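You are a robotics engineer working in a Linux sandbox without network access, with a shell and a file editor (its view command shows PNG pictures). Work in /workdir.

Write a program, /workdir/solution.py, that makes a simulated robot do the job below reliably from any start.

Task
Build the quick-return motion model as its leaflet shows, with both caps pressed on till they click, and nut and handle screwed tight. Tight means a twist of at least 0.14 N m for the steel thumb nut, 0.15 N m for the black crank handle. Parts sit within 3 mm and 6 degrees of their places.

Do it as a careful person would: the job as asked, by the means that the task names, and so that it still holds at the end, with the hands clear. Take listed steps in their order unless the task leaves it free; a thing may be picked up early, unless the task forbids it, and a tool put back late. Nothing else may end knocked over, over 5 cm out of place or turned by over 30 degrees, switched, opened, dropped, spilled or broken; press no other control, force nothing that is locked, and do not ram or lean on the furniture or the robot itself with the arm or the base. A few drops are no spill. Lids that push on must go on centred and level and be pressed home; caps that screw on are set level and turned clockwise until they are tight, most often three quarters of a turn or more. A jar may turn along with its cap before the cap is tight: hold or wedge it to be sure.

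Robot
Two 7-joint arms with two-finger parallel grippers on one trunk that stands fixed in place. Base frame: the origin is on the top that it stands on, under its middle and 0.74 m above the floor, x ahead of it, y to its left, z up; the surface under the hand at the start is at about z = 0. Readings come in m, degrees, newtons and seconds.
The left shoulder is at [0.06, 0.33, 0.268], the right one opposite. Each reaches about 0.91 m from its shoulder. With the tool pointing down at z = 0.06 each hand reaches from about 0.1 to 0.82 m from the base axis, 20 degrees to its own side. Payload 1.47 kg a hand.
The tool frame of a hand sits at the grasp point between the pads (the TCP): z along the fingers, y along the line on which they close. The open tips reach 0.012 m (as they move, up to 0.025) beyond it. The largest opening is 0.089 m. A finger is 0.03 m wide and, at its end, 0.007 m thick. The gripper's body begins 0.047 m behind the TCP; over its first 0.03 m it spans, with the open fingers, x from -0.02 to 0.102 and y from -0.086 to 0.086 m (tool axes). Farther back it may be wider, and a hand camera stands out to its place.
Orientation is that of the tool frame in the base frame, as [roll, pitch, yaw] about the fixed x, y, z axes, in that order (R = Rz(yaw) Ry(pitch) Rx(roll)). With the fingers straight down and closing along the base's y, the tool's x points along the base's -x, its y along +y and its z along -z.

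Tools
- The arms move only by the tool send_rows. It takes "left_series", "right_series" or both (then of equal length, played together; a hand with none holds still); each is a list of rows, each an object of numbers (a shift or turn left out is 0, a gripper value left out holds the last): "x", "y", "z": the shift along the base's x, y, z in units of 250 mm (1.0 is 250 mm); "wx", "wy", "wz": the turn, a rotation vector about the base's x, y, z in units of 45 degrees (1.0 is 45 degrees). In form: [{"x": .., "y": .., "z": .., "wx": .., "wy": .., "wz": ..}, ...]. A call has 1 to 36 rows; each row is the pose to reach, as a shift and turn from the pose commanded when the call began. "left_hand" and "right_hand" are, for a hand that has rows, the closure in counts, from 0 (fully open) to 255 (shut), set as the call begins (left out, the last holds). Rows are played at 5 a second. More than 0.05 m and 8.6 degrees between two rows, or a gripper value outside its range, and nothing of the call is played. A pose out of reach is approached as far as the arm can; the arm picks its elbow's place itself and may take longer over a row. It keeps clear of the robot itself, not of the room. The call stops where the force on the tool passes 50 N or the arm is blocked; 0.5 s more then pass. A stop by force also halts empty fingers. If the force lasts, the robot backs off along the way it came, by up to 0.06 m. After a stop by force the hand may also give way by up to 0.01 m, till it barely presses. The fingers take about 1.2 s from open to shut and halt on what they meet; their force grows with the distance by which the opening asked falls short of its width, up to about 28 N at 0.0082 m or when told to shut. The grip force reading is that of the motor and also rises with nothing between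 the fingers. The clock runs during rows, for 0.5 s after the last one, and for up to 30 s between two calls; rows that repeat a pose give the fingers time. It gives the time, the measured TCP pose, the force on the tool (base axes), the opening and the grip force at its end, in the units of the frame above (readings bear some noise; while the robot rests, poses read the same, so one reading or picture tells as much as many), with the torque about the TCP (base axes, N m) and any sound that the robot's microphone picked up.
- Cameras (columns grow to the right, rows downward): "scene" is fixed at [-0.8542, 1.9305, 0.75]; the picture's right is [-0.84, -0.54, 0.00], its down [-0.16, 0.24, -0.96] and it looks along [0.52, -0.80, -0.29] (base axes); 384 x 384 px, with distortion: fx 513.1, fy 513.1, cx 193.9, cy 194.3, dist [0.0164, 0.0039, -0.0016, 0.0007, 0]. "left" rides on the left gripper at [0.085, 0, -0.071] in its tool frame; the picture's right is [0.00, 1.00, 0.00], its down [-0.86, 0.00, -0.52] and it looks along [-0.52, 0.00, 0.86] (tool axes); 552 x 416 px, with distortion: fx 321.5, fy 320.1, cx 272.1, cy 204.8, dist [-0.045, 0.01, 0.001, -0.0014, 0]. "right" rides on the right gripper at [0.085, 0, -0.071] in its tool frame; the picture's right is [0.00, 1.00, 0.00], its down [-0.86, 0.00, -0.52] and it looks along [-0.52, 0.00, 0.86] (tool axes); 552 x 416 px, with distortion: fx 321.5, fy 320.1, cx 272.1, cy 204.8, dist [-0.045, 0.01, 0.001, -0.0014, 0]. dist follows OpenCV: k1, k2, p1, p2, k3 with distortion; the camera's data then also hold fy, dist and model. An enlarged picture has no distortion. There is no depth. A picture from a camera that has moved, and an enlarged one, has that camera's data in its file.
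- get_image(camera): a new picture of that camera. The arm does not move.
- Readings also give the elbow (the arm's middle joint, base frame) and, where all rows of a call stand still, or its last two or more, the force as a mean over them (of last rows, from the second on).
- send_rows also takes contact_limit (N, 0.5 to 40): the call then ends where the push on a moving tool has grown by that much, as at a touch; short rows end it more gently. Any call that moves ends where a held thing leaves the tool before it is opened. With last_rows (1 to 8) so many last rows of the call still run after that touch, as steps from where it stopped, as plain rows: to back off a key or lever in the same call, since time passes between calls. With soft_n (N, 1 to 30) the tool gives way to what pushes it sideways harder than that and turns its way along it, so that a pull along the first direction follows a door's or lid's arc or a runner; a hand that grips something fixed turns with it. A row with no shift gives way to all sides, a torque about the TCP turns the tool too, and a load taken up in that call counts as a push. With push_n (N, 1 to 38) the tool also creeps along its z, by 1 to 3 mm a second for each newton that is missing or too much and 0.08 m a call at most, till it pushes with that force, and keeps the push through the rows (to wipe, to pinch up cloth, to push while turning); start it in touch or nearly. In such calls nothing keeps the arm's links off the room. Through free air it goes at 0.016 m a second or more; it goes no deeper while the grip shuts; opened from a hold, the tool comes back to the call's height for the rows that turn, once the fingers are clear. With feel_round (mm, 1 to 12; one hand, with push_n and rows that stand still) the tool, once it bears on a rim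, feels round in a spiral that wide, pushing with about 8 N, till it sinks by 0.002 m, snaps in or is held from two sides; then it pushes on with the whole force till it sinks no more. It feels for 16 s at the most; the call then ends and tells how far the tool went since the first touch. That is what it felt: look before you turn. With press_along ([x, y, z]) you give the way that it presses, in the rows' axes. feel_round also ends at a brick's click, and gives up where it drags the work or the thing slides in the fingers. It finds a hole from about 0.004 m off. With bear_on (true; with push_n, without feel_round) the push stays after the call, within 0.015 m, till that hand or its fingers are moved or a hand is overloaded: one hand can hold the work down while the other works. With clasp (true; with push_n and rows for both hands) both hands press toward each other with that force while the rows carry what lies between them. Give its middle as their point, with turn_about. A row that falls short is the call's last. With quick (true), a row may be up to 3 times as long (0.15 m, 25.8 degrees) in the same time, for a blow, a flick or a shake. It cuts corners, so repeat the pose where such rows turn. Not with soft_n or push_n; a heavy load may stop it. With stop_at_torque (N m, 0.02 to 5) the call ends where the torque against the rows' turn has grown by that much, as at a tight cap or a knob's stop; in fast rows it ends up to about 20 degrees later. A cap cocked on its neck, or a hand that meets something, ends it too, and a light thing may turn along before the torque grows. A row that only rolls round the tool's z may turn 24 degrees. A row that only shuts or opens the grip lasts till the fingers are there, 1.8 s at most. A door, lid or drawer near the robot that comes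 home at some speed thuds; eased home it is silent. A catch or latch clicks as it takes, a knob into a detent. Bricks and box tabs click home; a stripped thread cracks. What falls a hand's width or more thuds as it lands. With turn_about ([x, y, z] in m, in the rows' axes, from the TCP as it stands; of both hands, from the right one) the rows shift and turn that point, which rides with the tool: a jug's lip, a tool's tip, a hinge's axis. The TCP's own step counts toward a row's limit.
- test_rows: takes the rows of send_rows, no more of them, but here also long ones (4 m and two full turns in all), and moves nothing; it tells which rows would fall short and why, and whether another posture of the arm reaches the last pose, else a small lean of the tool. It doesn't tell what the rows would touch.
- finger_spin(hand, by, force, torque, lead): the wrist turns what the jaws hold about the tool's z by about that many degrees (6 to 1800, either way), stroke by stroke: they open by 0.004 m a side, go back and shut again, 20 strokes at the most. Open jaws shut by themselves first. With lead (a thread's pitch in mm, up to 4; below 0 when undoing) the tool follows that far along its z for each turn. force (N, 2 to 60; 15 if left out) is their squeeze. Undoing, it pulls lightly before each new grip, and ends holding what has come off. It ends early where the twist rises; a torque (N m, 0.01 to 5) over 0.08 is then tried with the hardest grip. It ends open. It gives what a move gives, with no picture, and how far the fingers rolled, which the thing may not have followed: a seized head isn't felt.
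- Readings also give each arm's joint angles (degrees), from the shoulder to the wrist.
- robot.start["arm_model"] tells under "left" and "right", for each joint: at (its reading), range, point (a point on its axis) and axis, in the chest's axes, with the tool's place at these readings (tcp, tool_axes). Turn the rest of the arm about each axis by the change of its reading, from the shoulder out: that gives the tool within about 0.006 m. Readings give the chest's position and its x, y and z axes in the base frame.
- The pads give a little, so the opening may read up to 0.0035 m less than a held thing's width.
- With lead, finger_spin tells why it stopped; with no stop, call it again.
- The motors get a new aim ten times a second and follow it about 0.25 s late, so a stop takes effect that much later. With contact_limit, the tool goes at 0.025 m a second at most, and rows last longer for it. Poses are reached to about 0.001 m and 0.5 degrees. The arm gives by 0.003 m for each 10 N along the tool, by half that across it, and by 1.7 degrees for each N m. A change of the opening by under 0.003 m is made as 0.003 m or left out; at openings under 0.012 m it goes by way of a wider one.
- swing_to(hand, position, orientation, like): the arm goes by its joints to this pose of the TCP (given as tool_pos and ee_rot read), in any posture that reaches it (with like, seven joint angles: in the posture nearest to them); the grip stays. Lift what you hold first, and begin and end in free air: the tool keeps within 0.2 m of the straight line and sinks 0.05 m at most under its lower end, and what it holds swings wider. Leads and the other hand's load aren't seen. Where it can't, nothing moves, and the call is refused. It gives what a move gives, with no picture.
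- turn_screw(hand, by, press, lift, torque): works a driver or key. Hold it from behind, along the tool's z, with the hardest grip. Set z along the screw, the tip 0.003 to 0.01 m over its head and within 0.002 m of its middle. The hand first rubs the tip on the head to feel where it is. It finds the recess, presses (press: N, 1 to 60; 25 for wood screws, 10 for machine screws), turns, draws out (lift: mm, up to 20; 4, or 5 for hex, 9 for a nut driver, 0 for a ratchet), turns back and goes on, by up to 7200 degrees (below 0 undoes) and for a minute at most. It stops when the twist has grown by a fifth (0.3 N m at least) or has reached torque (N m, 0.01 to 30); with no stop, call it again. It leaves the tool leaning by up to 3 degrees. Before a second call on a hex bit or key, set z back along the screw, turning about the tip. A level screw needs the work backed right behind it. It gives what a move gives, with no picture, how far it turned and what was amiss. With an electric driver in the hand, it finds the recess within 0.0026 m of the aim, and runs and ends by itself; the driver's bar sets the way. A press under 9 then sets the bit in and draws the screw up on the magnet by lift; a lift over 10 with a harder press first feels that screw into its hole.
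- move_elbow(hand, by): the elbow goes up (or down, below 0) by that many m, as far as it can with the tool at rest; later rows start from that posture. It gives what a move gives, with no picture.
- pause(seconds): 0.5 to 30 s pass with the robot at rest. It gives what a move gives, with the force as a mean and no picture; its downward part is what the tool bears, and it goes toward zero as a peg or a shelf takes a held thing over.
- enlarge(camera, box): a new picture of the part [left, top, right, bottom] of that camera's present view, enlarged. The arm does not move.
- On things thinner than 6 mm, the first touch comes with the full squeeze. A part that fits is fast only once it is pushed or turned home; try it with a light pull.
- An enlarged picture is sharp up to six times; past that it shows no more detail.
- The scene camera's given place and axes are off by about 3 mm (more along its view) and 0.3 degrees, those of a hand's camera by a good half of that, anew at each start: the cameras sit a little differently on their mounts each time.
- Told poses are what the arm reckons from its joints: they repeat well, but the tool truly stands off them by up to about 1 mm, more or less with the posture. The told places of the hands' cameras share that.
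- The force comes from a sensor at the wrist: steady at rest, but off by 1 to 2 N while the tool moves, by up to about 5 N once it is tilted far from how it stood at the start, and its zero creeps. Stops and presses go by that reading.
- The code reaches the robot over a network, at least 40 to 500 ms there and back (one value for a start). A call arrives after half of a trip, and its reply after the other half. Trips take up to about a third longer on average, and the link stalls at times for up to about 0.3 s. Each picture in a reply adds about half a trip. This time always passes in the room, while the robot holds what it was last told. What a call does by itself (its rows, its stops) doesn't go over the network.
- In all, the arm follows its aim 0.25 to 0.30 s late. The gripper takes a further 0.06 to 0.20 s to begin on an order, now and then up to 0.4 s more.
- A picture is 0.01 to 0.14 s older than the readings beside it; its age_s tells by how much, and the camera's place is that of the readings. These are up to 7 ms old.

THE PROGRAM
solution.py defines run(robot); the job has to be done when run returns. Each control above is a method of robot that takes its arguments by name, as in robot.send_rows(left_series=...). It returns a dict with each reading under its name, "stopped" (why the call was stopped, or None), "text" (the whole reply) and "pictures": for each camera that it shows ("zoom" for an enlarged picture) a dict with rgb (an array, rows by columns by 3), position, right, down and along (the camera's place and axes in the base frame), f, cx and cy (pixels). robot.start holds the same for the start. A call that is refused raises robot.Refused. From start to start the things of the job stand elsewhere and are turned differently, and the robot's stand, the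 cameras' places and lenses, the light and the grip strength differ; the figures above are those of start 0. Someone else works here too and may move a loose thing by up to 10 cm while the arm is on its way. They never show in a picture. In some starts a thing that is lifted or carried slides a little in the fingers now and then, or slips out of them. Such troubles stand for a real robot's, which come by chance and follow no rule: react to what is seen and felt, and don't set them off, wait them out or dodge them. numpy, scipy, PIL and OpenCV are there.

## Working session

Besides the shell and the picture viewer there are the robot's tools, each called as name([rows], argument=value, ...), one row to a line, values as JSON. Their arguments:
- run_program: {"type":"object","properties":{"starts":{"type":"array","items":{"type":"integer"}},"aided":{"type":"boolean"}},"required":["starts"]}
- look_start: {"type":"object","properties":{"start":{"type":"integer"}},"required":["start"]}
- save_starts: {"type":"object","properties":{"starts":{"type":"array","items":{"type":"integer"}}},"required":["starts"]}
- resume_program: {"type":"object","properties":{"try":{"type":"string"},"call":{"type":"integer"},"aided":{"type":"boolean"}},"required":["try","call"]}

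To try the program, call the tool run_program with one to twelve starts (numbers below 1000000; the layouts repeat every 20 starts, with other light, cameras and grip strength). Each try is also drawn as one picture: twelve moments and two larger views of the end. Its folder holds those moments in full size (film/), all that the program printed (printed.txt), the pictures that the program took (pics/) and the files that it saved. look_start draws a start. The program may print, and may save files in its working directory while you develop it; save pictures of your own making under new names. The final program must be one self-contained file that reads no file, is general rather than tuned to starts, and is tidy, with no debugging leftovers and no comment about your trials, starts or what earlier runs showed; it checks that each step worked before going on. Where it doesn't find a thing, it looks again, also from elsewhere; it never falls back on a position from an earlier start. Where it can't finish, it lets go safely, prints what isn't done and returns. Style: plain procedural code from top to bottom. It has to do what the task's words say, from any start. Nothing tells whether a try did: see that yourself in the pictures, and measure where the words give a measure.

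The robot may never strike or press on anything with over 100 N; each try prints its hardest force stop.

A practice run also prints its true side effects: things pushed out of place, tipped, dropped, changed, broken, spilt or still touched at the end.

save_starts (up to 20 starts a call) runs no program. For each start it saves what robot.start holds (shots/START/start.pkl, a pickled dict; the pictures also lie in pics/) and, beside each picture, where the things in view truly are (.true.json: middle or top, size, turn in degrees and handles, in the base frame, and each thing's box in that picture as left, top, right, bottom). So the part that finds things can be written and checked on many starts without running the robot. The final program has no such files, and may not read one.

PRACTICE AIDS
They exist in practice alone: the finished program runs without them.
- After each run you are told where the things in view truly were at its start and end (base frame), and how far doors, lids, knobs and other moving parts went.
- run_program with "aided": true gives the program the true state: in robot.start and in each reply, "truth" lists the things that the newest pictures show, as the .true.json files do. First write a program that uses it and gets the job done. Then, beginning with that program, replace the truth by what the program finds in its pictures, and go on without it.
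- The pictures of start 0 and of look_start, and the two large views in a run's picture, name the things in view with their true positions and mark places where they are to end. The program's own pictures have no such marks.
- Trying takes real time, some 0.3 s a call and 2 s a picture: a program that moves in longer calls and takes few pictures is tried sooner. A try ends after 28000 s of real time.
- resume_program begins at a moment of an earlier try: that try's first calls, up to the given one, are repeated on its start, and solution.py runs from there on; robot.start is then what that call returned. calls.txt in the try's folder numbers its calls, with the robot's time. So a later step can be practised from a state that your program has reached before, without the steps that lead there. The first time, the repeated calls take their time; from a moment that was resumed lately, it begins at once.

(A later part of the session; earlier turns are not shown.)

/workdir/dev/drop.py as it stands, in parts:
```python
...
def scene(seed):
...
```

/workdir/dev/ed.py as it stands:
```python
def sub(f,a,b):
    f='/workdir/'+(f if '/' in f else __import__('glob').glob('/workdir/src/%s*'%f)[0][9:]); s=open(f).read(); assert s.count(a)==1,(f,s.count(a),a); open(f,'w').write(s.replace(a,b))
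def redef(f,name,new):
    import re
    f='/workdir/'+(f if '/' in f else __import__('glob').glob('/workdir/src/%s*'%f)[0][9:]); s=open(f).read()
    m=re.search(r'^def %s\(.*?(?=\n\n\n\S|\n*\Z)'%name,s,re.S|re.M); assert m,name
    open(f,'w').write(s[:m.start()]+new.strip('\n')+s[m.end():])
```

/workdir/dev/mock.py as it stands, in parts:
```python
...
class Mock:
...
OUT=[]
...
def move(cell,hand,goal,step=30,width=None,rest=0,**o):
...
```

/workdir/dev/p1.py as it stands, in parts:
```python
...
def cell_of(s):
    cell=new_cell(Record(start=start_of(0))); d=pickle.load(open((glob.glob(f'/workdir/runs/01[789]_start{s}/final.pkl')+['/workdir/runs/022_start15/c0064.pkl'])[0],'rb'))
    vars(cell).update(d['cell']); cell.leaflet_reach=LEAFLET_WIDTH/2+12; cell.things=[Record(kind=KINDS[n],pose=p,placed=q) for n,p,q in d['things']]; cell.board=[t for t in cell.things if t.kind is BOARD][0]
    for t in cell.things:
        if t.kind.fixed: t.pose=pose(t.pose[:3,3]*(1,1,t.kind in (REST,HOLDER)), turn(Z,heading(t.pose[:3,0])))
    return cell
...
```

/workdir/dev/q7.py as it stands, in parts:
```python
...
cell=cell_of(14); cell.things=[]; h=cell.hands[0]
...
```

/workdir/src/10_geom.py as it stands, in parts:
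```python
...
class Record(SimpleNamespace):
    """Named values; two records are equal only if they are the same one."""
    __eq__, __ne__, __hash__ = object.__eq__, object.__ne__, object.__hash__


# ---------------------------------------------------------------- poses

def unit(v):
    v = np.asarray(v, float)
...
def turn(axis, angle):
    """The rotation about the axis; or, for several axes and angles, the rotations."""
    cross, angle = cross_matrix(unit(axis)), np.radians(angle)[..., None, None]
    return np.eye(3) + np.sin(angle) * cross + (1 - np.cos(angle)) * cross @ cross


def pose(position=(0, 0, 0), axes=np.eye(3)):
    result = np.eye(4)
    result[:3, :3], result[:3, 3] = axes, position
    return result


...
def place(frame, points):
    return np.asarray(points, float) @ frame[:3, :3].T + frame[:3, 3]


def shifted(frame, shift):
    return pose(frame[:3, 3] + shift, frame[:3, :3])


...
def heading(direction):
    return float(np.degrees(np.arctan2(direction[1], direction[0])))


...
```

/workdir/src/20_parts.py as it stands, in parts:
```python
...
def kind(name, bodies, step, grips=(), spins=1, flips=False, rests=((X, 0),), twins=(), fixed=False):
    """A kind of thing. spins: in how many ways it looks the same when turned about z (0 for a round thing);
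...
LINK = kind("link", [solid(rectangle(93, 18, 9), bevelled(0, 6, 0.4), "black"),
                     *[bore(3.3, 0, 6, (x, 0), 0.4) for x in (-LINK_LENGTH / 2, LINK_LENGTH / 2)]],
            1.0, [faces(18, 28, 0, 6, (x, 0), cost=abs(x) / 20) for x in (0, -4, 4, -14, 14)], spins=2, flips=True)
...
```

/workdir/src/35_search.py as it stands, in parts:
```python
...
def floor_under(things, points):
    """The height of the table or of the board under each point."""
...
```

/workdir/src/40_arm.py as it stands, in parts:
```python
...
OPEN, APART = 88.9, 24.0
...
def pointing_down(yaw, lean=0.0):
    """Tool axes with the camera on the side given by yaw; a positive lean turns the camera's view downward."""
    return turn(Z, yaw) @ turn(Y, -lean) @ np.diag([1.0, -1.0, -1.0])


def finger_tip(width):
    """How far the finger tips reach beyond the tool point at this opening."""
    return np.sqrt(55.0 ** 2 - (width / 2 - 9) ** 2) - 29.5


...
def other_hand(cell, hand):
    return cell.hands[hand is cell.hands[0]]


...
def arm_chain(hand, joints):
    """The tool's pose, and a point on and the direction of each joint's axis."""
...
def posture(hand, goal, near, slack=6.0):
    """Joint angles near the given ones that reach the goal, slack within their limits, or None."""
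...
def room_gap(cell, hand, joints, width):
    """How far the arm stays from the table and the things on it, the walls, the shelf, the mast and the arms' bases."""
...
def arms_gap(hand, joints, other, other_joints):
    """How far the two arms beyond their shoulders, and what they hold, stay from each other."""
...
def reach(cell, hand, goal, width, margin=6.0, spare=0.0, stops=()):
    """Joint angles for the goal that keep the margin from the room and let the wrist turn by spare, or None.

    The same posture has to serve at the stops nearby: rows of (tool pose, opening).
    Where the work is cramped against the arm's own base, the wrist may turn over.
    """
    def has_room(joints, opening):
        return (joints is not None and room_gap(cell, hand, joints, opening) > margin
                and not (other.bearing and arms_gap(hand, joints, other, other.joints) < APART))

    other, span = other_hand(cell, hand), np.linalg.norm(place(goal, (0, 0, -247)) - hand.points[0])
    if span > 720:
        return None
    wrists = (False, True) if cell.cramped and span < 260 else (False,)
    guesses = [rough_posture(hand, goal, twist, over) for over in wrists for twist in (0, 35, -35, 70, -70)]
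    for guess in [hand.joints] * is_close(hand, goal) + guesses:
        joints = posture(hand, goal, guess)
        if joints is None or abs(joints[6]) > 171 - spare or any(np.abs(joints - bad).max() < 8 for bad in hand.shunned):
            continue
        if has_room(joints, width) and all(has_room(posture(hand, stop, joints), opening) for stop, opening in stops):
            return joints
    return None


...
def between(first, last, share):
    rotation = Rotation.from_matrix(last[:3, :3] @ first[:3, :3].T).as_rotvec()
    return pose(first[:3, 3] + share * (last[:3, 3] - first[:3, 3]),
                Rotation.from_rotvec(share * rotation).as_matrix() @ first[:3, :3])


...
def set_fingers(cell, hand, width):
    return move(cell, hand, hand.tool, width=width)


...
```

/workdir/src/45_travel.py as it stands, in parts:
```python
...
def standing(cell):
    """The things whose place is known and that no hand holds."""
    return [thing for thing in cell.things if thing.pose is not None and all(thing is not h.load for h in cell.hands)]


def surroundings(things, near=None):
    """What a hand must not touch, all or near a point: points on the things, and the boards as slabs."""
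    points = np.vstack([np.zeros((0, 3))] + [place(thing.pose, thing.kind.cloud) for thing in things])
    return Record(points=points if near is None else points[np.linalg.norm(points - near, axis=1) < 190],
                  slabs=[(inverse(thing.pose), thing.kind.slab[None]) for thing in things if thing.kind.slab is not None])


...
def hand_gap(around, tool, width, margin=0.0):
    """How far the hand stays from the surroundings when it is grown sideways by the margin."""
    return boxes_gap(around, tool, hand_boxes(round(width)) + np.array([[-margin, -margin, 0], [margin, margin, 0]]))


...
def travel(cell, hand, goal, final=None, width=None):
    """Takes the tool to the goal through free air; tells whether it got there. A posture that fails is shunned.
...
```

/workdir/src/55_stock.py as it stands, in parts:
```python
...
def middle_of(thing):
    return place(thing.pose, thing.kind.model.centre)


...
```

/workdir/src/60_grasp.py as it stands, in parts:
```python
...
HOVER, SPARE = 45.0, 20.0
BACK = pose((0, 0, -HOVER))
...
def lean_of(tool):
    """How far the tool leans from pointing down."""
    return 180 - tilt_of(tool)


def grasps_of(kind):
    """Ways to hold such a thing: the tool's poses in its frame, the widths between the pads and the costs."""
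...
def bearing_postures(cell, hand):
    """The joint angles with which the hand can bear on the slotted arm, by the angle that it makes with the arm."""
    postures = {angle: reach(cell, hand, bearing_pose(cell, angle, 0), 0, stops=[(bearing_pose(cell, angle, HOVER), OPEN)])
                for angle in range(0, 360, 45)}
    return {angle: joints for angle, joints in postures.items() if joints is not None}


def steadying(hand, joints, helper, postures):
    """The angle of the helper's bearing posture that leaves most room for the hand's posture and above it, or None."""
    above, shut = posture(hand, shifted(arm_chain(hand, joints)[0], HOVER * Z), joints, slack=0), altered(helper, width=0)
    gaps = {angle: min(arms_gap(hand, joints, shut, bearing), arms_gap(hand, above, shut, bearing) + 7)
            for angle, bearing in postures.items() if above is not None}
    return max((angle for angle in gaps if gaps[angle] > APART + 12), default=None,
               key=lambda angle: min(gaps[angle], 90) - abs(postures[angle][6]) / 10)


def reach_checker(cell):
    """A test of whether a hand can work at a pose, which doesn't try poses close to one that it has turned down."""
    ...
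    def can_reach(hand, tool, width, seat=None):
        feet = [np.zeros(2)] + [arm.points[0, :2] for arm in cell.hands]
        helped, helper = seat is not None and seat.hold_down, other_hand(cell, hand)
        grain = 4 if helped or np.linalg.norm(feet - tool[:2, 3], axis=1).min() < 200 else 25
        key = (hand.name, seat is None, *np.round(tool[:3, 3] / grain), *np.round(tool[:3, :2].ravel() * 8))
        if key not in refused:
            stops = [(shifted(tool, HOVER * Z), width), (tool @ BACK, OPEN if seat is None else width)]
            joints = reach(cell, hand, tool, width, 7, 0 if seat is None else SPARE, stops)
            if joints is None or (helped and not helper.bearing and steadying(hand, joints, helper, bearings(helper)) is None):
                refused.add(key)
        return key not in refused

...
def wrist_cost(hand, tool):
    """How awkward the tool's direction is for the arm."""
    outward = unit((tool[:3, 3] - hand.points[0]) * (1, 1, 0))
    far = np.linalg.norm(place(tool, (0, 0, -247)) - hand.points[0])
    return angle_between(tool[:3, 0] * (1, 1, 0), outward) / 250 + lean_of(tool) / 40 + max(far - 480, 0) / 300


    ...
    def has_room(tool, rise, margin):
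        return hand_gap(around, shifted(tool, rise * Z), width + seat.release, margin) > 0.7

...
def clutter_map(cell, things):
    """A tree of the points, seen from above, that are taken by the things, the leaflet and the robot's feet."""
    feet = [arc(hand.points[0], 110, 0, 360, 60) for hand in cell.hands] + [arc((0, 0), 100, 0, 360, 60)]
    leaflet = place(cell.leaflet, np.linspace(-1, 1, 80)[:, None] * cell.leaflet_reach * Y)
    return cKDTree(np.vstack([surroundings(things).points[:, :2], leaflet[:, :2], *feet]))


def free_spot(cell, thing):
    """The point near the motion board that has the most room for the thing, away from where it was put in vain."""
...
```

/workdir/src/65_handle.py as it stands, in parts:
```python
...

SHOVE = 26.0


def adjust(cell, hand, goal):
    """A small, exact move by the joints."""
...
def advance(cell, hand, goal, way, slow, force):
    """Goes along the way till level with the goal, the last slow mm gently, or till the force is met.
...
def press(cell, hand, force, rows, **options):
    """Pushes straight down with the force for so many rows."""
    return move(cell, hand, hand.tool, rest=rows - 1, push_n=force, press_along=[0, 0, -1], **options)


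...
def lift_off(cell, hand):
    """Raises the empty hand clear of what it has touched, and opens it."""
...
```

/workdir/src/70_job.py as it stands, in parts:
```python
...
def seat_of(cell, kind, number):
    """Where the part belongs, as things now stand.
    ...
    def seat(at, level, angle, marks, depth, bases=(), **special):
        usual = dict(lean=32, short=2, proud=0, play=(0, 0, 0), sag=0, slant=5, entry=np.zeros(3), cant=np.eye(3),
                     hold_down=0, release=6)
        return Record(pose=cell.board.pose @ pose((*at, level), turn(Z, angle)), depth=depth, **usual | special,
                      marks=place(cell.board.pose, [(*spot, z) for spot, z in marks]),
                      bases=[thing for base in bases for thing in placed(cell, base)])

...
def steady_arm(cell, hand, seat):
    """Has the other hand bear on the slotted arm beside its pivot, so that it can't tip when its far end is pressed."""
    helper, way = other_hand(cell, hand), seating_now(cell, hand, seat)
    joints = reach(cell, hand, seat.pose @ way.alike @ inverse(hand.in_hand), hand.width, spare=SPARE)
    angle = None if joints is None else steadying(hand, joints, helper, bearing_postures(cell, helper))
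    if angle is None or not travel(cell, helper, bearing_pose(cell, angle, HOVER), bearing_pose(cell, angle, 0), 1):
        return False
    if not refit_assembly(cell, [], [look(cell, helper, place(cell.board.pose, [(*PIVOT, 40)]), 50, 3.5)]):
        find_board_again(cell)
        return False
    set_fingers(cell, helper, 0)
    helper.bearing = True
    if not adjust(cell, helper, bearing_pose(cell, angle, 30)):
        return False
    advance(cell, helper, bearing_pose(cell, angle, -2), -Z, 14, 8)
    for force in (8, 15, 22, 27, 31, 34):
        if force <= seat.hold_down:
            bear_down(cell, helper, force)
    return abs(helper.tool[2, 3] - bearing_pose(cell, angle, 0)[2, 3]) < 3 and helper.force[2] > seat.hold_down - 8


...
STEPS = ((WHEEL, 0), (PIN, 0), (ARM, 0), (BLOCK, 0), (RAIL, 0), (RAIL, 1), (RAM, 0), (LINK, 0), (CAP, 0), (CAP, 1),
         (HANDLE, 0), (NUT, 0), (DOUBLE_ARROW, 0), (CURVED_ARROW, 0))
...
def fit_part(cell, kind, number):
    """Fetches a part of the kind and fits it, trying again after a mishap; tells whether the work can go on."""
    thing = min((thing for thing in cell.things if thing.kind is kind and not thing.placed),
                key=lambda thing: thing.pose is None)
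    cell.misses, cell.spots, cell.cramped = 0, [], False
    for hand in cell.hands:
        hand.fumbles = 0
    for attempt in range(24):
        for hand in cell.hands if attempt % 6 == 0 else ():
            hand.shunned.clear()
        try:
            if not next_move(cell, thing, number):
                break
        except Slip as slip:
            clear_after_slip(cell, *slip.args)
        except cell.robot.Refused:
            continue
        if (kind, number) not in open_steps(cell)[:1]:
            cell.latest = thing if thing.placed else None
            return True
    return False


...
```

```bash
cd /workdir; cat > /tmp/e.py <<'E'
exec(open('/workdir/dev/ed.py').read())
sub('10','''    __eq__, __ne__, __hash__ = object.__eq__, object.__ne__, object.__hash__
''','''    __eq__, __ne__, __hash__ = object.__eq__, object.__ne__, object.__hash__


def altered(record, **changes):
    return Record(**vars(record) | changes)
''')
sub('65','''SHOVE = 26.0


''','''''')
redef('65','shove','''def contacts_for(points, on_edge):
    """Where the shut finger tips can start to move these points along x: rows of (cost, place, run-up).

    They push at the side after a run-up, or, with none, drag at the top.
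    """
    top, rows = points[points[:, 2] > points[:, 2].max() - 1].mean(0), []
    for aside in (0, -9, 9):
        met = points[np.abs(points[:, 1] - aside) < 17]
        levels = np.linspace(met[:, 2].min() + 2.5, met[:, 2].max() - 3.5, 3)[2 * on_edge:]
        rows += [(abs(aside) / 3 + 2 * rise, (met[:, 0].min() - 16, aside, level), 9) for rise, level in enumerate(levels)]
        rows += [] if on_edge else [(abs(aside) / 3 + 14, top + (ahead, aside, 0.5), 0) for ahead in (0, 7)]
    return rows


def strokes_for(cell, thing, others):
    """Strokes that take a part to where it has more room, or topple one on edge; the most promising first."""
    centre, points = middle_of(thing) * (1, 1, 0), place(thing.pose, thing.kind.cloud[::3])
    clutter, floor, strokes = clutter_map(cell, others), floor_under(others, points).min(), []
    on_edge = bool(abs(thing.pose[2, 2]) < 0.5 and np.ptp(points[:, 2]) > 1.4 * np.ptp(thing.kind.cloud[:, 2]))
    for angle, length in itertools.product(range(0, 360, 15), (26, 48)):
        way = turn(Z, angle) @ X
        now, *rooms = [clutter.query((points + run * way)[:, :2])[0].min() for run in np.linspace(0, length, 5)]
        if floor_under(others, points + length * way).max() > floor or \\
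                not (on_edge or (rooms[-1] > 4 and min(rooms) > min(now, 3) - 1)):
            continue
        merit = min(rooms[-1], 25) - 10 * (min(rooms) < now - 1) - length / 5 + 90 * on_edge * abs(way @ thing.pose[:3, 2])
        merit -= sum(20 for spot in cell.shoved if np.linalg.norm(centre + length * way - spot) < 15)
        for cost, at, run_up in contacts_for((points - centre) @ turn(Z, angle), on_edge):
            for hand, side in itertools.product(cell.hands, (90, -90)):
                first = pose(centre + turn(Z, angle) @ at + finger_tip(0) * Z, pointing_down(angle + side))
                strokes.append(Record(cost=cost - merit + 5 * wrist_cost(hand, first), hand=hand, first=first, way=way,
                                      last=shifted(first, (length + run_up) * way), run_up=run_up))
    return sorted(strokes, key=lambda stroke: stroke.cost)


def shove(cell, thing):
    """Shifts a part that no grasp suits with the shut fingers; tells whether there was a way to."""
    others, can_reach = [other for other in standing(cell) if other is not thing], reach_checker(cell)
    around = surroundings(others, middle_of(thing))
    for stroke in strokes_for(cell, thing, others):
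        hand, first, last = stroke.hand, stroke.first, stroke.last
        if all(hand_gap(around, between(first, last, share), 0, 1) > 1.5 for share in (0, 0.33, 0.67, 1)) \\
                and can_reach(hand, first, 0) and can_reach(hand, last, 0) and travel(cell, hand, first @ BACK, first, 1):
            cell.shoved.append(middle_of(thing) * (1, 1, 0))
            set_fingers(cell, hand, 0)
            if advance(cell, hand, first, -Z, 6, 5) < 2:
                if stroke.run_up:
                    move(cell, hand, last, 1, contact_limit=6)
                else:
                    press(cell, hand, 4, 8)
                    move(cell, hand, shifted(hand.tool, (last - first)[:3, 3]), 1, push_n=4, press_along=[0, 0, -1])
                gone = (hand.tool - first)[:3, 3] @ stroke.way - stroke.run_up
                thing.pose = shifted(thing.pose, max(gone, 0) * stroke.way)
                move(cell, hand, shifted(hand.tool, -stroke.run_up / 3 * stroke.way + Z), 3)
            lift_off(cell, hand)
            return True
    return False
''')
sub('70','''    cell.misses, cell.spots, cell.cramped = 0, [], False
''','''    cell.misses, cell.spots, cell.shoved, cell.cramped = 0, [], [], False
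''')
E
python3 /tmp/e.py; grep -n "spots=" src/*.py; grep -n "SHOVE" src/*.py dev/t_log.py; sed -n 1,12p src/65_handle.py; (timeout 500 python3 dev/drop.py x 1104 64 82 1116 > /tmp/d2.txt 2>&1 &); timeout 500 python3 dev/drop.py x 71 1102 1047 95; python3 dev/mock.py 3; cat /tmp/d2.txt
```

```text
src/20_parts.py:64:                  cost=cost, spots=np.reshape(spots, (3, -1)).T)
src/55_stock.py:11:                  leaflet=pose((515, 0, 0)), leaflet_reach=700.0, middle=0.0, heard="", misses=0, spots=[], latest=None,


# ---------------------------------------------------------------- picking up and putting down

def adjust(cell, hand, goal):
    """A small, exact move by the joints."""
    joints = posture(hand, goal, hand.joints, slack=1)
    return joints is not None and follow(cell, hand, [(goal, joints)])


def advance(cell, hand, goal, way, slow, force):
    """Goes along the way till level with the goal, the last slow mm gently, or till the force is met.
71 ok L19 slide block t0 [284. -64.  21.] 8s shove True [-7. 25.  0.] r2.7
1102 FAIL False L7 link t0 [ 319. -409.   11.] 43s r2.6+11 lay 0 r1.5 r2.1 l1.6 lay 0 l1.3 l1.8 r1.6 lay 0 r1.3 r1.5 r2.1 lay 0
1047 ok L2 link t0 [ 268. -262.   11.] 3s l3.7
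95 ok L8 link t0 [ 240. -363.   11.] 22s r2.6 [Tr arm397] r3.3 [Tr arm410] r3.9 lay 0 l3.1
3 23s 182 | whe r1.2 | pin l0.8 | arm l3.9+11 | blo l2.8 | rai r1.0 | rai r0.9 | ram l1.4 | lin l2.5p15 | cap l0.9 | cap l3.1 | han l1.5 | nut shove True [25.  7.  0.] l2.3p15 lay 0 r0.3 | arr r2.3+11 | arr r2.0
1104 ok L18 timing pin t90 [303. 212.  16.] 13s shove True [23. 13.  0.] r5.7+11p30
64 ok L10 curved arrow t90 [ 441. -299.   16.] 34s r1.8+11p90 [no hand_over] lay 90 shove True [13. 23.  0.] l1.8
```

```bash
cd /workdir; cat dev/t_log.py; cat src/55_stock.py | sed -n 150,252p
```

```text
# ---- dev only
import pickle,time,sys,os,traceback
np.set_printoptions(precision=1,suppress=True,linewidth=200)
DEV=Record(n=0,calls=0,truth={},cell=None,t=0.0,pics=0,stop=None,depth=0,only=None,at=None)
TN={'motion board':BOARD,'parts board':TRAY,'blue crank wheel':WHEEL,'orange timing pin':PIN,'yellow slotted arm':ARM,'brass slide block':BLOCK,'guide rail':RAIL,'green ram':RAM,'black link':LINK,'curved red arrow':CURVED_ARROW,'double red arrow':DOUBLE_ARROW,'white push cap':CAP,'steel thumb nut':NUT,'black crank handle':HANDLE}
KINDS={k.name:k for k in list(TN.values())+[REST,HOLDER]}
LOG=open('log.txt','w',buffering=1)
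def say(*a): print('%4d %4.0f'%(DEV.calls,DEV.t),*a,file=LOG)
class Spy:
    def __init__(s,r): s.r=r; s.start=r.start; s.Refused=r.Refused
    def __getattr__(s,n):
        f=getattr(s.r,n)
        def g(**k):
            try: r=f(**k)
            except s.Refused as e: say('   REFUSED',n,str(e)[:200]); raise
            DEV.calls+=1; DEV.t=r.get('time',DEV.t); DEV.last=r
            if 'truth' in r:
                ts=r['truth']; DEV.truth=ts['things'] if isinstance(ts,dict) else ts
            extra={x:r[x] for x in r if x.split('_')[0] not in ('left','right','chest') and 'joints allow' not in x and x not in ('time','text','pictures','truth','stopped','chest position','chest axes','head pan, tilt')}
            hp=(extra.get('hardest press of base, trunk or arm so far'),extra.get('stops so far'))
            if getattr(DEV,'hp',(None,None))==hp: extra.pop('hardest press of base, trunk or arm so far',0); extra.pop('stops so far',0)
            DEV.hp=hp
            if (r.get('stopped') or extra or n=='finger_spin' or 'push_n' in k) and n!='enlarge':
                h=k.get('hand') or ('left' if 'left_series' in k else 'right')
                say('   .',n,{x:v for x,v in k.items() if 'series' not in x and x not in ('like','position','orientation','press_along','soft_n','bear_on')},'|',(r.get('stopped') or '').replace('the force on the tool changed by as much as was asked','TOUCH').split('; the commanded')[0].replace('stopped in ','')[:160],{x:str(v)[:200] for x,v in extra.items() if not x.startswith('stopped')},'at',np.array(r[h+'_tool_pos'])*1000,'F',r[h+'_contact_force'],'M',r[h+'_moment'],'w %.1f'%(r[h+'_gripper_width']*1000),'rot',r[h+'_ee_rot'],r[h+'_joint angles'] if any('leant' in x for x in r) else '')
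                if n=='finger_spin': say('     ',[l for l in r['text'].split('\n') if not l.startswith(('left_','right_','chest','time','head'))])
            return r
        return g
def true_err(kind,frame):
    p=place(frame,kind.model.centre); tr=[t for t in DEV.truth if TN.get(t['name']) is kind]
    if not tr: return 'tilt %.0f'%tilt_of(frame)
    t=min(tr,key=lambda t:np.linalg.norm(np.array(t['centre'])*1000-p))
    return 'err %s tilt %.0f/%s'%(p-np.array(t['centre'])*1000,tilt_of(frame),t.get('tilt'))
def snap(name,views,items,others=()):
    ims=[]
    for v in views:
        k=min(1.5,620/v.rgb.shape[1]); im=cv2.resize(np.clip(v.rgb[:,:,::-1].astype(np.float32)*(0.75+0.25*v.free[...,None]),0,255).astype(np.uint8),None,fx=k,fy=k,interpolation=cv2.INTER_AREA)
        for m,T in items:
            i,o=edges_in_view(m,T,v,others,3000); px=(project(v,place(T,m.edge[i]))[0]+.5)*k-.5
            for p,q in zip(px,o): cv2.circle(im,(int(p[0]*16),int(p[1]*16)),11,(0,0,255) if q else (0,255,0),-1,cv2.LINE_AA,4)
        ims.append(im)
    if ims:
        H=max(i.shape[0] for i in ims); cv2.imwrite('s%04d_%s.jpg'%(DEV.calls,name.replace(' ','_')),np.hstack([cv2.copyMakeBorder(i,0,H-i.shape[0],0,4,0) for i in ims]))
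def keep(name,views,**k):
    pickle.dump(dict(views=[dict(jpg=cv2.imencode('.png',np.clip(v.rgb.astype(np.float32)*0.7,0,255).astype(np.uint8))[1],camera=v.camera,focal=v.focal,centre=v.centre,free=cv2.imencode('.png',v.free)[1],distance=v.distance) for v in views],truth=DEV.truth,**k),open('k%04d_%s.pkl'%(DEV.calls,name.replace(' ','_')),'wb'))
def state_of(cell): return [(t.kind.name,None if t.pose is None else t.pose.copy(),t.placed) for t in cell.things]
def wrap(name):
    def deco(w):
        f=globals()[name]; globals()[name]=lambda *a,**k:w(f,*a,**k)
    return deco
@wrap('photograph')
def _(f,*a):
    v=f(*a); DEV.views=getattr(DEV,'views',[])[-1:]+[v]; return v
@wrap('support')
def _(f,*a):
    DEV.fit=f(*a); return DEV.fit
@wrap('take_stock')
def _(f,cell):
    t=time.process_time(); r=f(cell); say('stock',r,'cpu %.0f'%(time.process_time()-t),'board',cell.board.pose[:3,3],'%.1f'%heading(cell.board.pose[:3,0]),'leaf',cell.leaflet[:2,3],[h.mount[:3,3]-LENS for h in cell.hands])
    return r
@wrap('find_leaflet')
def _(f,views,*a):
    keep('survey',views); return f(views,*a)
@wrap('inspect')
def _(f,cell,thing):
    t=time.process_time(); st=state_of(cell); r=f(cell,thing); fit=support(thing.kind.model,thing.pose,DEV.views)
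    say(' inspect',thing.kind.name,r,middle_of(thing),'s%.2f'%fit.score,true_err(thing.kind,thing.pose),'cpu %.1f'%(time.process_time()-t))
    snap('insp_'+thing.kind.name,DEV.views,[(thing.kind.model,thing.pose)]); keep('insp_'+thing.kind.name,DEV.views,state=st,index=cell.things.index(thing),pose=thing.pose); return r
@wrap('plan_pick')
def _(f,cell,thing,seat):
    t=time.process_time(); p=f(cell,thing,seat)
    say(' plan',None if p is None else '%s cost %.2f open +%d pitch %.0f lean %.0f yaw %.0f at %s'%(p.hand.name,p.cost,p.opening-p.width,lean_of(p.frame),lean_of(thing.pose@p.frame),heading((thing.pose@p.frame)[:3,0]),place(p.frame,(0,0,finger_tip(p.width)))),'cpu %.1f'%(time.process_time()-t)); return p
@wrap('grip')
def _(f,cell,thing,plan):
    r=f(cell,thing,plan); say(' grip',r,'w %.1f/%.1f'%(plan.hand.width,plan.width)); return r
@wrap('measure_load')
def _(f,cell,hand):
    old=getattr(hand,'in_hand',None); t=time.process_time(); r=f(cell,hand)
    if True:
        k=hand.load.kind; v=DEV.views[-1]
        say('  load e%.2f'%support(k.model,hand.in_hand,[v]).edges,'d',(place(hand.in_hand,k.model.centre)-place(old,k.model.centre)).round(2).tolist(),Rotation.from_matrix(hand.in_hand[:3,:3]@old[:3,:3].T).as_rotvec(degrees=True),true_err(k,hand.tool@hand.in_hand),'cpu %.1f'%(time.process_time()-t))
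        snap('load_'+k.name,[v],[(k.model,hand.in_hand)]); keep('load_'+k.name,[v],kind=k.name,old=old,pose=hand.in_hand,width=hand.width,tool=hand.tool)
    else: say('  LOST')
    return r
@wrap('refit_assembly')
def _(f,cell,bases,views):
    old={t:t.pose for t in [cell.board]+bases}; t0=time.process_time(); st=state_of(cell); r=f(cell,bases,views); pl=[(t.kind.model,t.pose) for t in cell.things if t.placed]
    say('  seat',r,*['%s e%.2f d%s'%(t.kind.name[-5:],support(t.kind.model,t.pose,views,[o for o in pl if o[1] is not t.pose]).edges,middle_of(t)-place(old[t],t.kind.model.centre)) for t in old],'cpu %.1f'%(time.process_time()-t0))
    snap('seat',views,[(t.kind.model,t.pose) for t in old],pl); keep('seat',views,state=st,bases=[cell.things.index(b) for b in bases]); return r
@wrap('advance')
def _(f,cell,hand,*a):
    r=f(cell,hand,*a); say('  advance left %.1f'%r,'F',hand.force,'off',(hand.tool[:2,3]-a[0][:2,3]).round(2).tolist()); return r
@wrap('travel')
def _(f,cell,hand,goal,*a):
    n=len(hand.shunned); r=f(cell,hand,goal,*a)
    if not r and len(hand.shunned)>n: say('  TRAVEL FAILED',hand.name,hand.tool[:3,3],'->',goal[:3,3],'lean %.0f yaw %.0f'%(lean_of(goal),heading(goal[:3,0])))
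    return r
@wrap('check_seated')
def _(f,cell,hand,thing,seat):
    r=f(cell,hand,thing,seat); say(' seated',r,'e%.2f'%DEV.fit.edges,'d',middle_of(thing)-place(seat.pose,thing.kind.model.centre),'truth vs seat',true_err(thing.kind,seat.pose))
    snap('seated_'+thing.kind.name,DEV.views,[(thing.kind.model,thing.pose)]); keep('seated_'+thing.kind.name,DEV.views,state=state_of(cell),index=cell.things.index(thing),seat=seat.pose); return r
@wrap('put_down')
def _(f,cell,hand):
    r=f(cell,hand); say(' put_down',r,hand.tool[:3,3],'lean %.0f'%lean_of(hand.tool)); return r
@wrap('slide_on')
def _(f,cell,hand,seat,tool):
    r=f(cell,hand,seat,tool); say('  slide_on',r,'short',seat.short,'height %.1f'%(hand.tool[2,3]-tool[2,3]-seat.short),'goal z %.1f'%tool[2,3],true_err(hand.load.kind,seat.pose)); return r
def checkpoint(cell,name):
    pickle.dump(dict(things=state_of(cell),cell={k:v for k,v in vars(cell).items() if k not in ('robot','hands','things','board','latest')},hands=[{k:v for k,v in vars(h).items() if k!='load'} for h in cell.hands],calls=DEV.calls),open(name,'wb'))
def restore(cell,name):
    d=pickle.load(open(name,'rb')); vars(cell).update(d['cell']); DEV.calls=DEV.at or d['calls']
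    cell.things=[Record(kind=KINDS[n],pose=p,placed=q) for n,p,q in d['things']]; cell.board=[t for t in cell.things if t.kind is BOARD][0]
    for h,v in zip(cell.hands,d['hands']): vars(h).update(v)
@wrap('fit_part')
def _(f,cell,kind,number):
    if len(placed(cell,kind))>number: return True
    if DEV.only is not None and kind not in DEV.only: return DEV.stop is None
    checkpoint(cell,'c%04d.pkl'%DEV.calls); say('STEP',kind.name,number); r=f(cell,kind,number)
    if not r: say('FAILED',kind.name)
    return r and kind is not DEV.stop
if os.path.exists('/workdir/dev/conf.py'): exec(open('/workdir/dev/conf.py').read())
@wrap('run')
def _(f,robot):
    robot=Spy(robot); t=time.time()
    if getattr(DEV,'resume',None):
        st=robot.start; robot.start=dict(pickle.load(open('/workdir/shots/0/start.pkl','rb')),**{k:v for k,v in st.items() if k!='pictures'})
        globals()['take_stock']=lambda cell:(restore(cell,DEV.resume),take_readings(cell,st),True)[-1]
    try: f(robot)
    except Exception: say(traceback.format_exc()); print('CRASH')
    say('END real %.0f cpu %.0f rss %d'%(time.time()-t,time.process_time(),__import__('resource').getrusage(0).ru_maxrss/1000))
@wrap('adjust')
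def _(f,cell,hand,goal):
    r=f(cell,hand,goal); say('  adjust',r,'res',(hand.tool[:3,3]-goal[:3,3]).round(2).tolist(),'%.2f'%turn_size(hand.tool[:3,:3]@goal[:3,:3].T)); return r
@wrap('press_on')
def _(f,cell,hand,seat):
    r=f(cell,hand,seat); say('  press_on',r,'height %.1f'%(hand.tool[2,3]-finger_tip(0)-seat.pose[2,3]-13)); return r
@wrap('steady_arm')
def _(f,cell,hand,seat):
    r=f(cell,hand,seat); hand=other_hand(cell,hand); say('  steady',r,hand.name,'height %.1f'%(hand.tool[2,3]-finger_tip(0)-placed(cell,ARM)[0].pose[2,3]-8),hand.force); return r
@wrap('true_pose')
def _(f,cell,thing,frame,views):
    r=f(cell,thing,frame,views); say('  true_pose e%.2f'%r[1],'d',place(r[0],thing.kind.model.centre)-place(frame,thing.kind.model.centre),Rotation.from_matrix(r[0][:3,:3]@frame[:3,:3].T).as_rotvec(degrees=True),true_err(thing.kind,r[0]),'arm',[t.get('tilt') for t in DEV.truth if 'slotted' in t['name']]); return r
@wrap('screw_on')
def _(f,cell,hand,*a):
    z=hand.tool[2,3]; r=f(cell,hand,*a); say('  screw_on',r,'sank %.1f'%(z-hand.tool[2,3])); return r
for nm in ('clear_after_slip','hand_over','shove','find_board_again','locate','set_in'):
    @wrap(nm)
    def _(f,*a,nm=nm):
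        r=f(*a)
        if nm not in ('locate','set_in') or not r: say(' '+nm.upper(),r)
        return r
        if near and (not thing.placed or thing.kind.model.colour == sought.kind.model.colour):
            explain(near, thing)


def share_in_view(hand, tool, points):
    """The share of the points that the camera sees past the fingers and the held part."""
    points = place(inverse(tool), points)
    pixels = project(whole_view(hand, np.eye(4)), points)[0]
    rays = (points + np.linspace(0, 0.7, 20)[:, None, None] * (hand.mount[:3, 3] - points)).reshape(-1, 3)
    gaps = box_gaps(hand_boxes(round(hand.width))[:8], rays)
    if hand.load is not None:
        gaps = np.minimum(gaps, box_gaps(hand.load.kind.model.bounds[None], place(inverse(hand.in_hand), rays)))
    return ((gaps.reshape(20, -1).min(0) > 2) & (pixels > 8).all(1) & (pixels < PICTURE - 8).all(1)).mean()


def two_views(cell, options, points, margin, detail):
    """Pictures of the points from two sides, taken from the best of the options: rows of (merit, hand, tool pose)."""
    centre, views = points.mean(0), []
    around = surroundings(standing(cell), centre)
    while options and len(views) < 2:
        _, hand, stop = options.pop(int(np.argmax([option[0] for option in options])))
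        if is_free(around, hand, shifted(stop, -6 * Z), 4) and travel(cell, hand, stop):
            views.append(look(cell, hand, points, margin, detail))
            spreads = [angle_between(camera_of(other, tool)[:3, 3] - centre, views[-1].camera[:3, 3] - centre)
                       for _, other, tool in options]
            options = [(merit + min(spread, 30) / 40 - 0.3 * (other is not hand), other, tool)
                       for spread, (merit, other, tool) in zip(spreads, options) if spread > 12]
    return views


def close_views(cell, points, margin, detail):
    """Pictures of the points from above and from a slant."""
    centre, options = (points.min(0) + points.max(0)) / 2, []
    for hand, yaw, slant, distance in itertools.product(cell.hands, range(-150, 151, 30), (2, 18, 34), (210, 280)):
        away = centre - hand.points[0]
        if np.linalg.norm(away) < 850:
            for aim in (8, 24):
                stop = viewpoint(centre, heading(away) + yaw, slant, distance, aim)
                options.append((2 * share_in_view(hand, stop, points[::1 + len(points) // 16]) - (hand.load is not None)
                                - abs(yaw) / 400 - slant / 200 - distance / 300 - aim / 100 - np.linalg.norm(away) / 1000,
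                                hand, stop))
    return two_views(cell, options, points, margin, detail)


def recognise(cell, thing, views):
    """The best fit of the part near its expected place; a small one that fits badly is tried leaning to all sides."""
    kind, things, centre = thing.kind, standing(cell), middle_of(thing)
    found = candidates(things, kind, views, lambda points: np.linalg.norm((points - centre)[:, :2], axis=1) < 34, 6)
    best = best_of(found + [fitted(things, kind, thing.pose, views[0], views, 20)])
    for shift in (5, 2) if kind.model.radius < 25 else ():
        leans = itertools.product([turn(Z, angle) for angle in range(0, 360, 45) if best.fit.score < 0.45], kind.rests)
        frames = [pose(middle_of(best), side) @ pose(-shift * X, turn(Y, 35) @ rest) @ pose(-kind.model.centre)
                  for side, rest in leans]
        best = best_of([best] + [scored(things, kind, frame, views, 20) for frame in frames])
    return best


def inspect(cell, thing):
    """Looks closely at the place where the part is thought to be, and again if it lies otherwise; tells if it is there."""
    for _ in range(3):
        centre, views = middle_of(thing), close_views(cell, place(thing.pose, thing.kind.cloud[::10]), 32, 3.5)
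        if not views:
            return False
        account_for_others(cell, thing, views)
        best = recognise(cell, thing, views)
        gain = np.mean([fit.edges for fit in fits_apart(thing.kind, best.pose, views)]) / max(best.fit.edges, 0.1)
        if best.fit.score * max(gain, 1) < SURE:
            return False
        thing.pose = best_twin(thing.kind, best.pose, views)
        if np.linalg.norm(middle_of(thing) - centre) < 12:
            break
    sunk = -height_over_floor(standing(cell), thing.kind, thing.pose)
    if 0.5 < sunk < 3:
        thing.pose = shifted(thing.pose, (sunk - 0.5) * Z)
    return True


def follow_leads(cell, thing, views, region):
    """Inspects the places where the views suggest that the part is; tells whether it was at one of them."""
    for lead in leads(cell, thing.kind, views, region)[:4]:
        thing.pose = lead.pose
        if inspect(cell, thing):
            explain(views, thing)
            return True
        cell.dead_ends[thing.kind.name].append(middle_of(lead))
    thing.pose = None
    return False


def locate(cell, thing):
    """Measures where a loose part is; looks ever more widely if it isn't where it was last seen."""
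    last = thing.pose
    if last is not None and inspect(cell, thing):
        return True
    x, y = (380, cell.middle) if last is None else place(last, thing.kind.model.centre)[:2]
    for spots in ([(np.clip(x + 30, 270, 480), y, 0)],
                  [(380, cell.middle + y, 0) for y in (-400, -140, 140, 400)],
                  [(x, cell.middle + y, yaw) for x, yaw in ((290, 30), (500, -30)) for y in (-420, -210, 0, 250, 520)]):
        views, thing.pose = overviews(cell, spots), None
        account_for_others(cell, thing, views)
        if follow_leads(cell, thing, views, functools.partial(on_table, cell)):
            return True
    return False
```

```bash
cd /workdir; cat /tmp/d2.txt; cat > dev/q17.py <<'E'
import sys; seed=int(sys.argv[1]); sys.argv=sys.argv[:1]
exec(open('/workdir/dev/drop.py').read())
s,cell,k,n,th=scene(seed); seat=seat_of(cell,k,n)
F,W,C=grasps_of(k); pitch=np.degrees(np.arccos(np.clip(np.abs(F[:,2,2]),-1,1))); around=surroundings([o for o in standing(cell) if o is not th],seat.pose[:3,3])
for h in cell.hands:
    o=other_hand(cell,h); B=bearing_postures(cell,o); seen=set(); rows=[]
    for i in np.flatnonzero((pitch<seat.lean)&(C<C.min()+1.2)):
        for a in k.alike:
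            T=seat.pose@a@F[i]; key=(*np.round(T[:3,3]/6),*np.round(T[:3,:2].ravel()*8))
            if lean_of(T)>seat.lean or key in seen or hand_gap(around,shifted(T,seat.short*Z),W[i]+6,0.3)<0.7: continue
            seen.add(key); j=reach(cell,h,T,W[i]+6,7,SPARE,[(shifted(T,HOVER*Z),W[i]+6),(T@BACK,W[i]+6)])
            if j is None: continue
            ab=posture(h,shifted(T,HOVER*Z),j); sh=altered(o,width=0)
            rows.append((max(min(arms_gap(h,j,sh,b),arms_gap(h,ab,sh,b)+7) for b in B.values()),max(arms_gap(h,j,sh,b) for b in B.values()),round(lean_of(T)),round(heading(T[:3,0])),T[:3,3].round(),j.round(),C[i].round(2)))
    print(h.name,len(rows))
    for r in sorted(rows,key=lambda r:-r[0])[::max(1,len(rows)//10)]: print('%.0f %.0f'%r[:2],*r[2:])
E
python3 dev/q17.py 1102
```

```text
1104 ok L18 timing pin t90 [303. 212.  16.] 13s shove True [23. 13.  0.] r5.7+11p30
64 ok L10 curved arrow t90 [ 441. -299.   16.] 34s r1.8+11p90 [no hand_over] lay 90 shove True [13. 23.  0.] l1.8
82 ok L14 curved arrow t90 [ 458. -313.   24.] 63s r0.8p90 [no hand_over] lay 90 shove True [26.  0.  0.] r2.0
left 65
48 52 30 -72 [247. -77.  70.] [  76.    9.    0.  140.  107.   -2. -104.] 1.21
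47 53 30 108 [247. -78.  69.] [ 75.   9.   0. 140. 108.  -2.  75.] 1.05
43 46 30 108 [253. -94.  64.] [ 75.  12.   0. 137. 106.  -2.  77.] 0.97
41 42 15 108 [250. -86.  60.] [104.  11. -35. 143.  30.  14. 150.] 0.27
38 47 30 -72 [249. -83.  59.] [ 56.  11.   0. 153. -31. -16.  16.] 0.23
33 36 15 -72 [254. -97.  69.] [ 66.   9.   0. 142.   7.  14. -13.] 1.2
15 27 0 -72 [251. -89.  72.] [ 65.  12.   0. 130.   0.  38.  -7.] 0.94
-16 -7 15 -72 [250. -85.  69.] [ 66.  21.   0. 115.  -2.  58.  -5.] 1.08
-27 -14 15 -72 [ 255. -101.   62.] [ 66.  25.   0. 112.  -2.  59.  -5.] 1.01
-56 -41 30 -72 [253. -96.  62.] [67. 36.  0. 95. -3. 80. -4.] 0.16
-61 -44 30 -72 [ 256. -106.   61.] [67. 37.  0. 92. -3. 81. -4.] 1.26
right 102
42 46 30 108 [253. -95.  62.] [ 64.   4.   0. 144. -24.  57. -26.] 0.86
39 41 15 108 [251. -89.  67.] [ 58.  -6.   0. 153. -16.  44. -37.] 0.73
37 40 15 -72 [251. -89.  67.] [ 58.  -6.   0. 153. -16.  44. 143.] 0.73
34 40 15 108 [253. -94.  64.] [ 57.  -6.   0. 153. -17.  44. -37.] 1.01
32 39 15 108 [254. -97.  69.] [ 57.  -7.   0. 154. -17.  44. -38.] 1.2
31 31 15 -72 [253. -95.  72.] [ 46. -18.   0. 167.  30.  27.  92.] 1.24
30 30 15 -72 [248. -81.  69.] [ 49. -15.   0. 165.  31.  25.  94.] 1.2
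28 28 15 108 [251. -89.  67.] [ 48. -16.   0. 166.  32.  25. -88.] 0.73
27 27 0 -72 [253. -94.  71.] [ 51. -14.   0. 162.  -0.  33. 123.] 1.16
25 30 30 -72 [252. -92.  62.] [ 41. -13.   0. 166.  64.  31.  56.] 0.36
22 33 30 -72 [253. -96.  62.] [ 40. -14.   0. 166.  63.  31.  55.] 0.16
```

```bash
cd /workdir; cat > /tmp/e.py <<'E'
exec(open('/workdir/dev/ed.py').read())
redef('60','steadying','''def steadying(hand, joints, width, helper, postures):
    """The angle of the helper's bearing posture that leaves most room for the hand's posture and above it, or None.

    Before the part is gripped, more room is asked for.
    """
    above = posture(hand, shifted(arm_chain(hand, joints)[0], HOVER * Z), joints, slack=0)
    gaps = {angle: min(arms_gap(altered(hand, width=width), angles, helper, bearing) for angles in (joints, above))
            for angle, bearing in postures.items() if above is not None}
    return max((angle for angle in gaps if gaps[angle] > APART + (9 if hand.load is None else 4)), default=None,
               key=lambda angle: min(gaps[angle], 90) - abs(postures[angle][6]) / 10)
''')
sub('60','''            if joints is None or (helped and not helper.bearing and steadying(hand, joints, helper, bearings(helper)) is None):
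''','''            if joints is None or (helped and not helper.bearing
                                  and steadying(hand, joints, width, helper, bearings(helper)) is None):
''')
sub('70','''steadying(hand, joints, helper, bearing_postures(cell, helper))''','''steadying(hand, joints, hand.width, helper, bearing_postures(cell, helper))''')
sub('10','''

def altered(record, **changes):
    return Record(**vars(record) | changes)
''','''

def altered(record, **changes):
    """A copy of the record with some values changed."""
    return Record(**vars(record) | changes)
''')
sub('55','misses=0, spots=[], latest=None,','misses=0, latest=None,\n                  spots=[], shoved=[],')
E
python3 /tmp/e.py; sed -n 5,18p src/55_stock.py; cat > dev/q18.py <<'E'
# the link (or first cap) dropped flat on a free spot, per layout
import sys; ls=list(map(int,sys.argv[1:])); sys.argv=sys.argv[:1]
exec(open('/workdir/dev/drop.py').read())
for s in ls:
    cell=cell_of(s); cell.robot=Mock(cell); cell.want=0; cell.spots=[]
    for k,n in STEPS[:7]:
        th=[t for t in cell.things if t.kind is k and not t.placed][0]; th.pose=seat_of(cell,k,n).pose; th.placed=True
    th=[t for t in cell.things if t.kind is LINK][0]; th.pose=pose(free_spot(cell,th),turn(Z,20)); OUT.clear(); t=time.time(); r=fit_part(cell,LINK,0)
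    print(s,r,'%.0fs'%(time.time()-t),' '.join(OUT)[:150],flush=True)
E
(timeout 500 python3 dev/q18.py 0 1 2 3 4 5 6 7 8 9 > /tmp/a1.txt 2>&1 &); timeout 500 python3 dev/q18.py 10 11 12 13 14 15 16 17 18 19; sleep 20; cat /tmp/a1.txt
```

```text
PARTS = (WHEEL, ARM, RAM, DOUBLE_ARROW, CURVED_ARROW, PIN, BLOCK, RAIL, RAIL, LINK, HANDLE, CAP, CAP, NUT)
SURE = 0.33


def new_cell(robot):
    cell = Record(robot=robot, hands=[new_hand(name, robot.start) for name in ("left", "right")], wall=-450.0,
                  leaflet=pose((515, 0, 0)), leaflet_reach=700.0, middle=0.0, heard="", misses=0, latest=None,
                  spots=[], shoved=[],
                  cramped=False, dead_ends={kind.name: [] for kind in PARTS},
                  mast=pose(axes=turn(Z, robot.start.get("head pan, tilt", (0, 0))[0])),
                  board=Record(kind=BOARD, pose=None, placed=False),
                  things=[Record(kind=kind, pose=None, placed=False) for kind in PARTS])
    cell.things.append(cell.board)
    take_readings(cell, robot.start)
10 True 2s l1.6
11 True 2s r2.2
12 True 1s r1.6
13 True 2s r2.1
14 True 1s r1.5
15 True 1s r1.4
16 True 1s r1.5
17 True 1s r1.9
18 True 1s l1.6
19 True 1s r1.4
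0 True 2s r1.5
1 True 1s r1.5
2 True 3s l2.6
3 True 3s r2.1
4 True 2s r2.3
5 True 1s r1.5
6 True 1s r1.5
```

```bash
cd /workdir; cat /tmp/a1.txt | tail -4; cat > /tmp/e.py <<'E'
exec(open('/workdir/dev/ed.py').read())
sub('55','''misses=0, latest=None,
                  spots=[], shoved=[],
                  cramped=False, dead_ends''','''misses=0, latest=None,
                  spots=[], shoved=[], cramped=False, dead_ends''')
E
python3 /tmp/e.py; sed -i 's/for h in cell.hands:$/for h in cell.hands:/' dev/q17.py; sed -i 's/sh=altered(o,width=0)/sh=o; h.width=24/' dev/q17.py; python3 dev/q17.py 1102 | awk '$3==0 || NF==2' | head; sed -i 's/\[::max(1,len(rows)\/\/10)\]/[:]/' dev/q17.py;  python3 dev/q17.py 1102 | awk '$3==0 || NF==2' | head -30
```

```text
3 True 3s r2.1
4 True 2s r2.3
5 True 1s r1.5
6 True 1s r1.5
left 65
15 31 0 -72 [251. -89.  72.] [ 65.  12.   0. 130.   0.  38.  -7.] 0.94
right 102
36 45 0 -72 [251. -89.  60.] [ 52. -11.   0. 162.  -0.  30. 124.] 0.32
34 45 0 108 [253. -94.  68.] [ 51. -14.   0. 162.  -0.  32. -57.] 0.74
31 44 0 -72 [249. -84.  71.] [ 52. -13.   0. 161.  -0.  32. 125.] 1.16
left 65
20 36 0 -72 [251. -89.  60.] [ 65.  14.   0. 130.   0.  36.  -7.] 0.32
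18 34 0 -72 [249. -84.  71.] [ 65.  12.   0. 131.   0.  37.  -7.] 1.16
18 33 0 -72 [253. -94.  60.] [ 66.  15.   0. 129.   0.  36.  -7.] 0.94
17 32 0 -72 [251. -89.  68.] [ 65.  13.   0. 130.   0.  37.  -7.] 0.12
15 31 0 -72 [251. -89.  72.] [ 65.  12.   0. 130.   0.  38.  -7.] 0.94
14 29 0 -72 [253. -94.  68.] [ 66.  14.   0. 129.   0.  37.  -7.] 0.74
12 28 0 -72 [253. -94.  71.] [ 66.  13.   0. 129.   0.  38.  -7.] 1.16
7 23 0 -72 [ 255. -102.   70.] [ 66.  15.   0. 127.   0.  38.  -7.] 0.99
right 102
37 46 0 -72 [253. -94.  60.] [ 51. -12.   0. 162.  -0.  30. 123.] 0.94
37 46 0 108 [253. -94.  60.] [ 51. -12.   0. 162.  -0.  30. -57.] 0.94
36 45 0 -72 [251. -89.  60.] [ 52. -11.   0. 162.  -0.  30. 124.] 0.32
36 45 0 108 [251. -89.  60.] [ 52. -11.   0. 161.  -0.  30. -56.] 0.32
35 44 0 -72 [ 255. -102.   70.] [ 49. -15.   0. 163.  -0.  32. 122.] 0.99
35 44 0 108 [ 255. -102.   70.] [ 49. -15.   0. 163.  -0.  32. -58.] 0.99
34 44 0 -72 [253. -94.  68.] [ 51. -14.   0. 162.  -0.  32. 123.] 0.74
34 45 0 108 [253. -94.  68.] [ 51. -14.   0. 162.  -0.  32. -57.] 0.74
33 44 0 -72 [251. -89.  68.] [ 52. -13.   0. 161.  -0.  32. 124.] 0.12
33 44 0 108 [251. -89.  68.] [ 52. -13.   0. 161.  -0.  32. -56.] 0.12
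33 43 0 -72 [253. -94.  71.] [ 51. -14.   0. 162.  -0.  33. 123.] 1.16
33 43 0 108 [253. -94.  71.] [ 51. -14.   0. 162.  -0.  33. -57.] 1.16
32 43 0 -72 [251. -89.  72.] [ 52. -14.   0. 161.  -0.  33. 124.] 0.94
32 43 0 108 [251. -89.  72.] [ 52. -14.   0. 161.  -0.  33. -56.] 0.94
31 44 0 -72 [249. -84.  71.] [ 52. -13.   0. 161.  -0.  32. 125.] 1.16
31 44 0 108 [249. -84.  71.] [ 52. -13.   0. 161.  -0.  32. -55.] 1.16
```

```bash
cd /workdir; pkill -f q18.py; cat > /tmp/e.py <<'E'
exec(open('/workdir/dev/ed.py').read())
sub('40','''    def has_room(joints, opening):
        return (joints is not None and room_gap(cell, hand, joints, opening) > margin
                and not (other.bearing and arms_gap(hand, joints, other, other.joints) < APART))
''','''    def has_room(joints, opening, apart=APART / 2 + 2):
        return (joints is not None and room_gap(cell, hand, joints, opening) > margin
                and not (other.bearing and arms_gap(hand, joints, other, other.joints) < apart))
''')
sub('40','if has_room(joints, width) and all','if has_room(joints, width, APART) and all')
sub('60','''    above = posture(hand, shifted(arm_chain(hand, joints)[0], HOVER * Z), joints, slack=0)
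    gaps = {angle: min(arms_gap(altered(hand, width=width), angles, helper, bearing) for angles in (joints, above))
''','''    above, holding = posture(hand, shifted(arm_chain(hand, joints)[0], HOVER * Z), joints, slack=0), altered(hand, width=width)
    gaps = {angle: min(arms_gap(holding, joints, helper, bearing), arms_gap(holding, above, helper, bearing) + 10)
''')
E
python3 /tmp/e.py; (timeout 500 python3 dev/q18.py 0 1 2 3 4 5 6 7 8 9 > /tmp/a1.txt 2>&1 &); timeout 500 python3 dev/drop.py x 1102 1047 95; cat /tmp/a1.txt; (timeout 500 python3 dev/mock.py 0 2 3 7 9 > /tmp/m1.txt 2>&1 &) ; timeout 400 python3 dev/mock.py 10 15 16 17 19 > /tmp/m2.txt 2>&1; sleep 30; cat /tmp/m1.txt /tmp/m2.txt | grep -o "^[0-9]* \|lin.*han"
```

```text
1102 ok L7 link t0 [ 319. -409.   11.] 1s r2.8
1047 ok L2 link t0 [ 268. -262.   11.] 1s r1.4
95 ok L8 link t0 [ 240. -363.   11.] 37s r2.1 [Tr arm397] r2.9 [Tr arm410] r3.4 [Tr noroute] [no line_up] lay 0 l1.8
0 True 1s r1.5
1 True 1s r1.5
2 True 1s l1.4
3 True 2s r2.1
4 True 1s r2.3
5 True 1s r1.5
6 True 1s r1.5
7 True 1s r1.6
8 True 1s l1.6
9 True 1s r1.5
0 
lin r1.1p15 | cap l0.6 lay 0 r0.9 | cap l5.8p45 lay 25 l0.6 | han
2 
lin r1.2p15 | cap r1.5 | cap l4.3p90 lay 25 r0.6 | han
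3 
lin r1.7p15 | cap l0.6 [Tl noroute] | cap l3.1 | han
7 
lin r1.1+11 | cap l1.3 lay 0 r0.6 | cap l0.6 | han
10 
lin r1.0 | cap l0.8 | cap r2.8+7 | han
15 
lin r0.8 | cap r2.2 | cap l0.9 | han
16 
lin r0.5 | cap r1.1 | cap l0.9 | han
17 
lin r1.1+11 | cap r1.0 | cap l1.2 | han
19 
lin r0.8 | cap r1.0 | cap l1.1 | han
```

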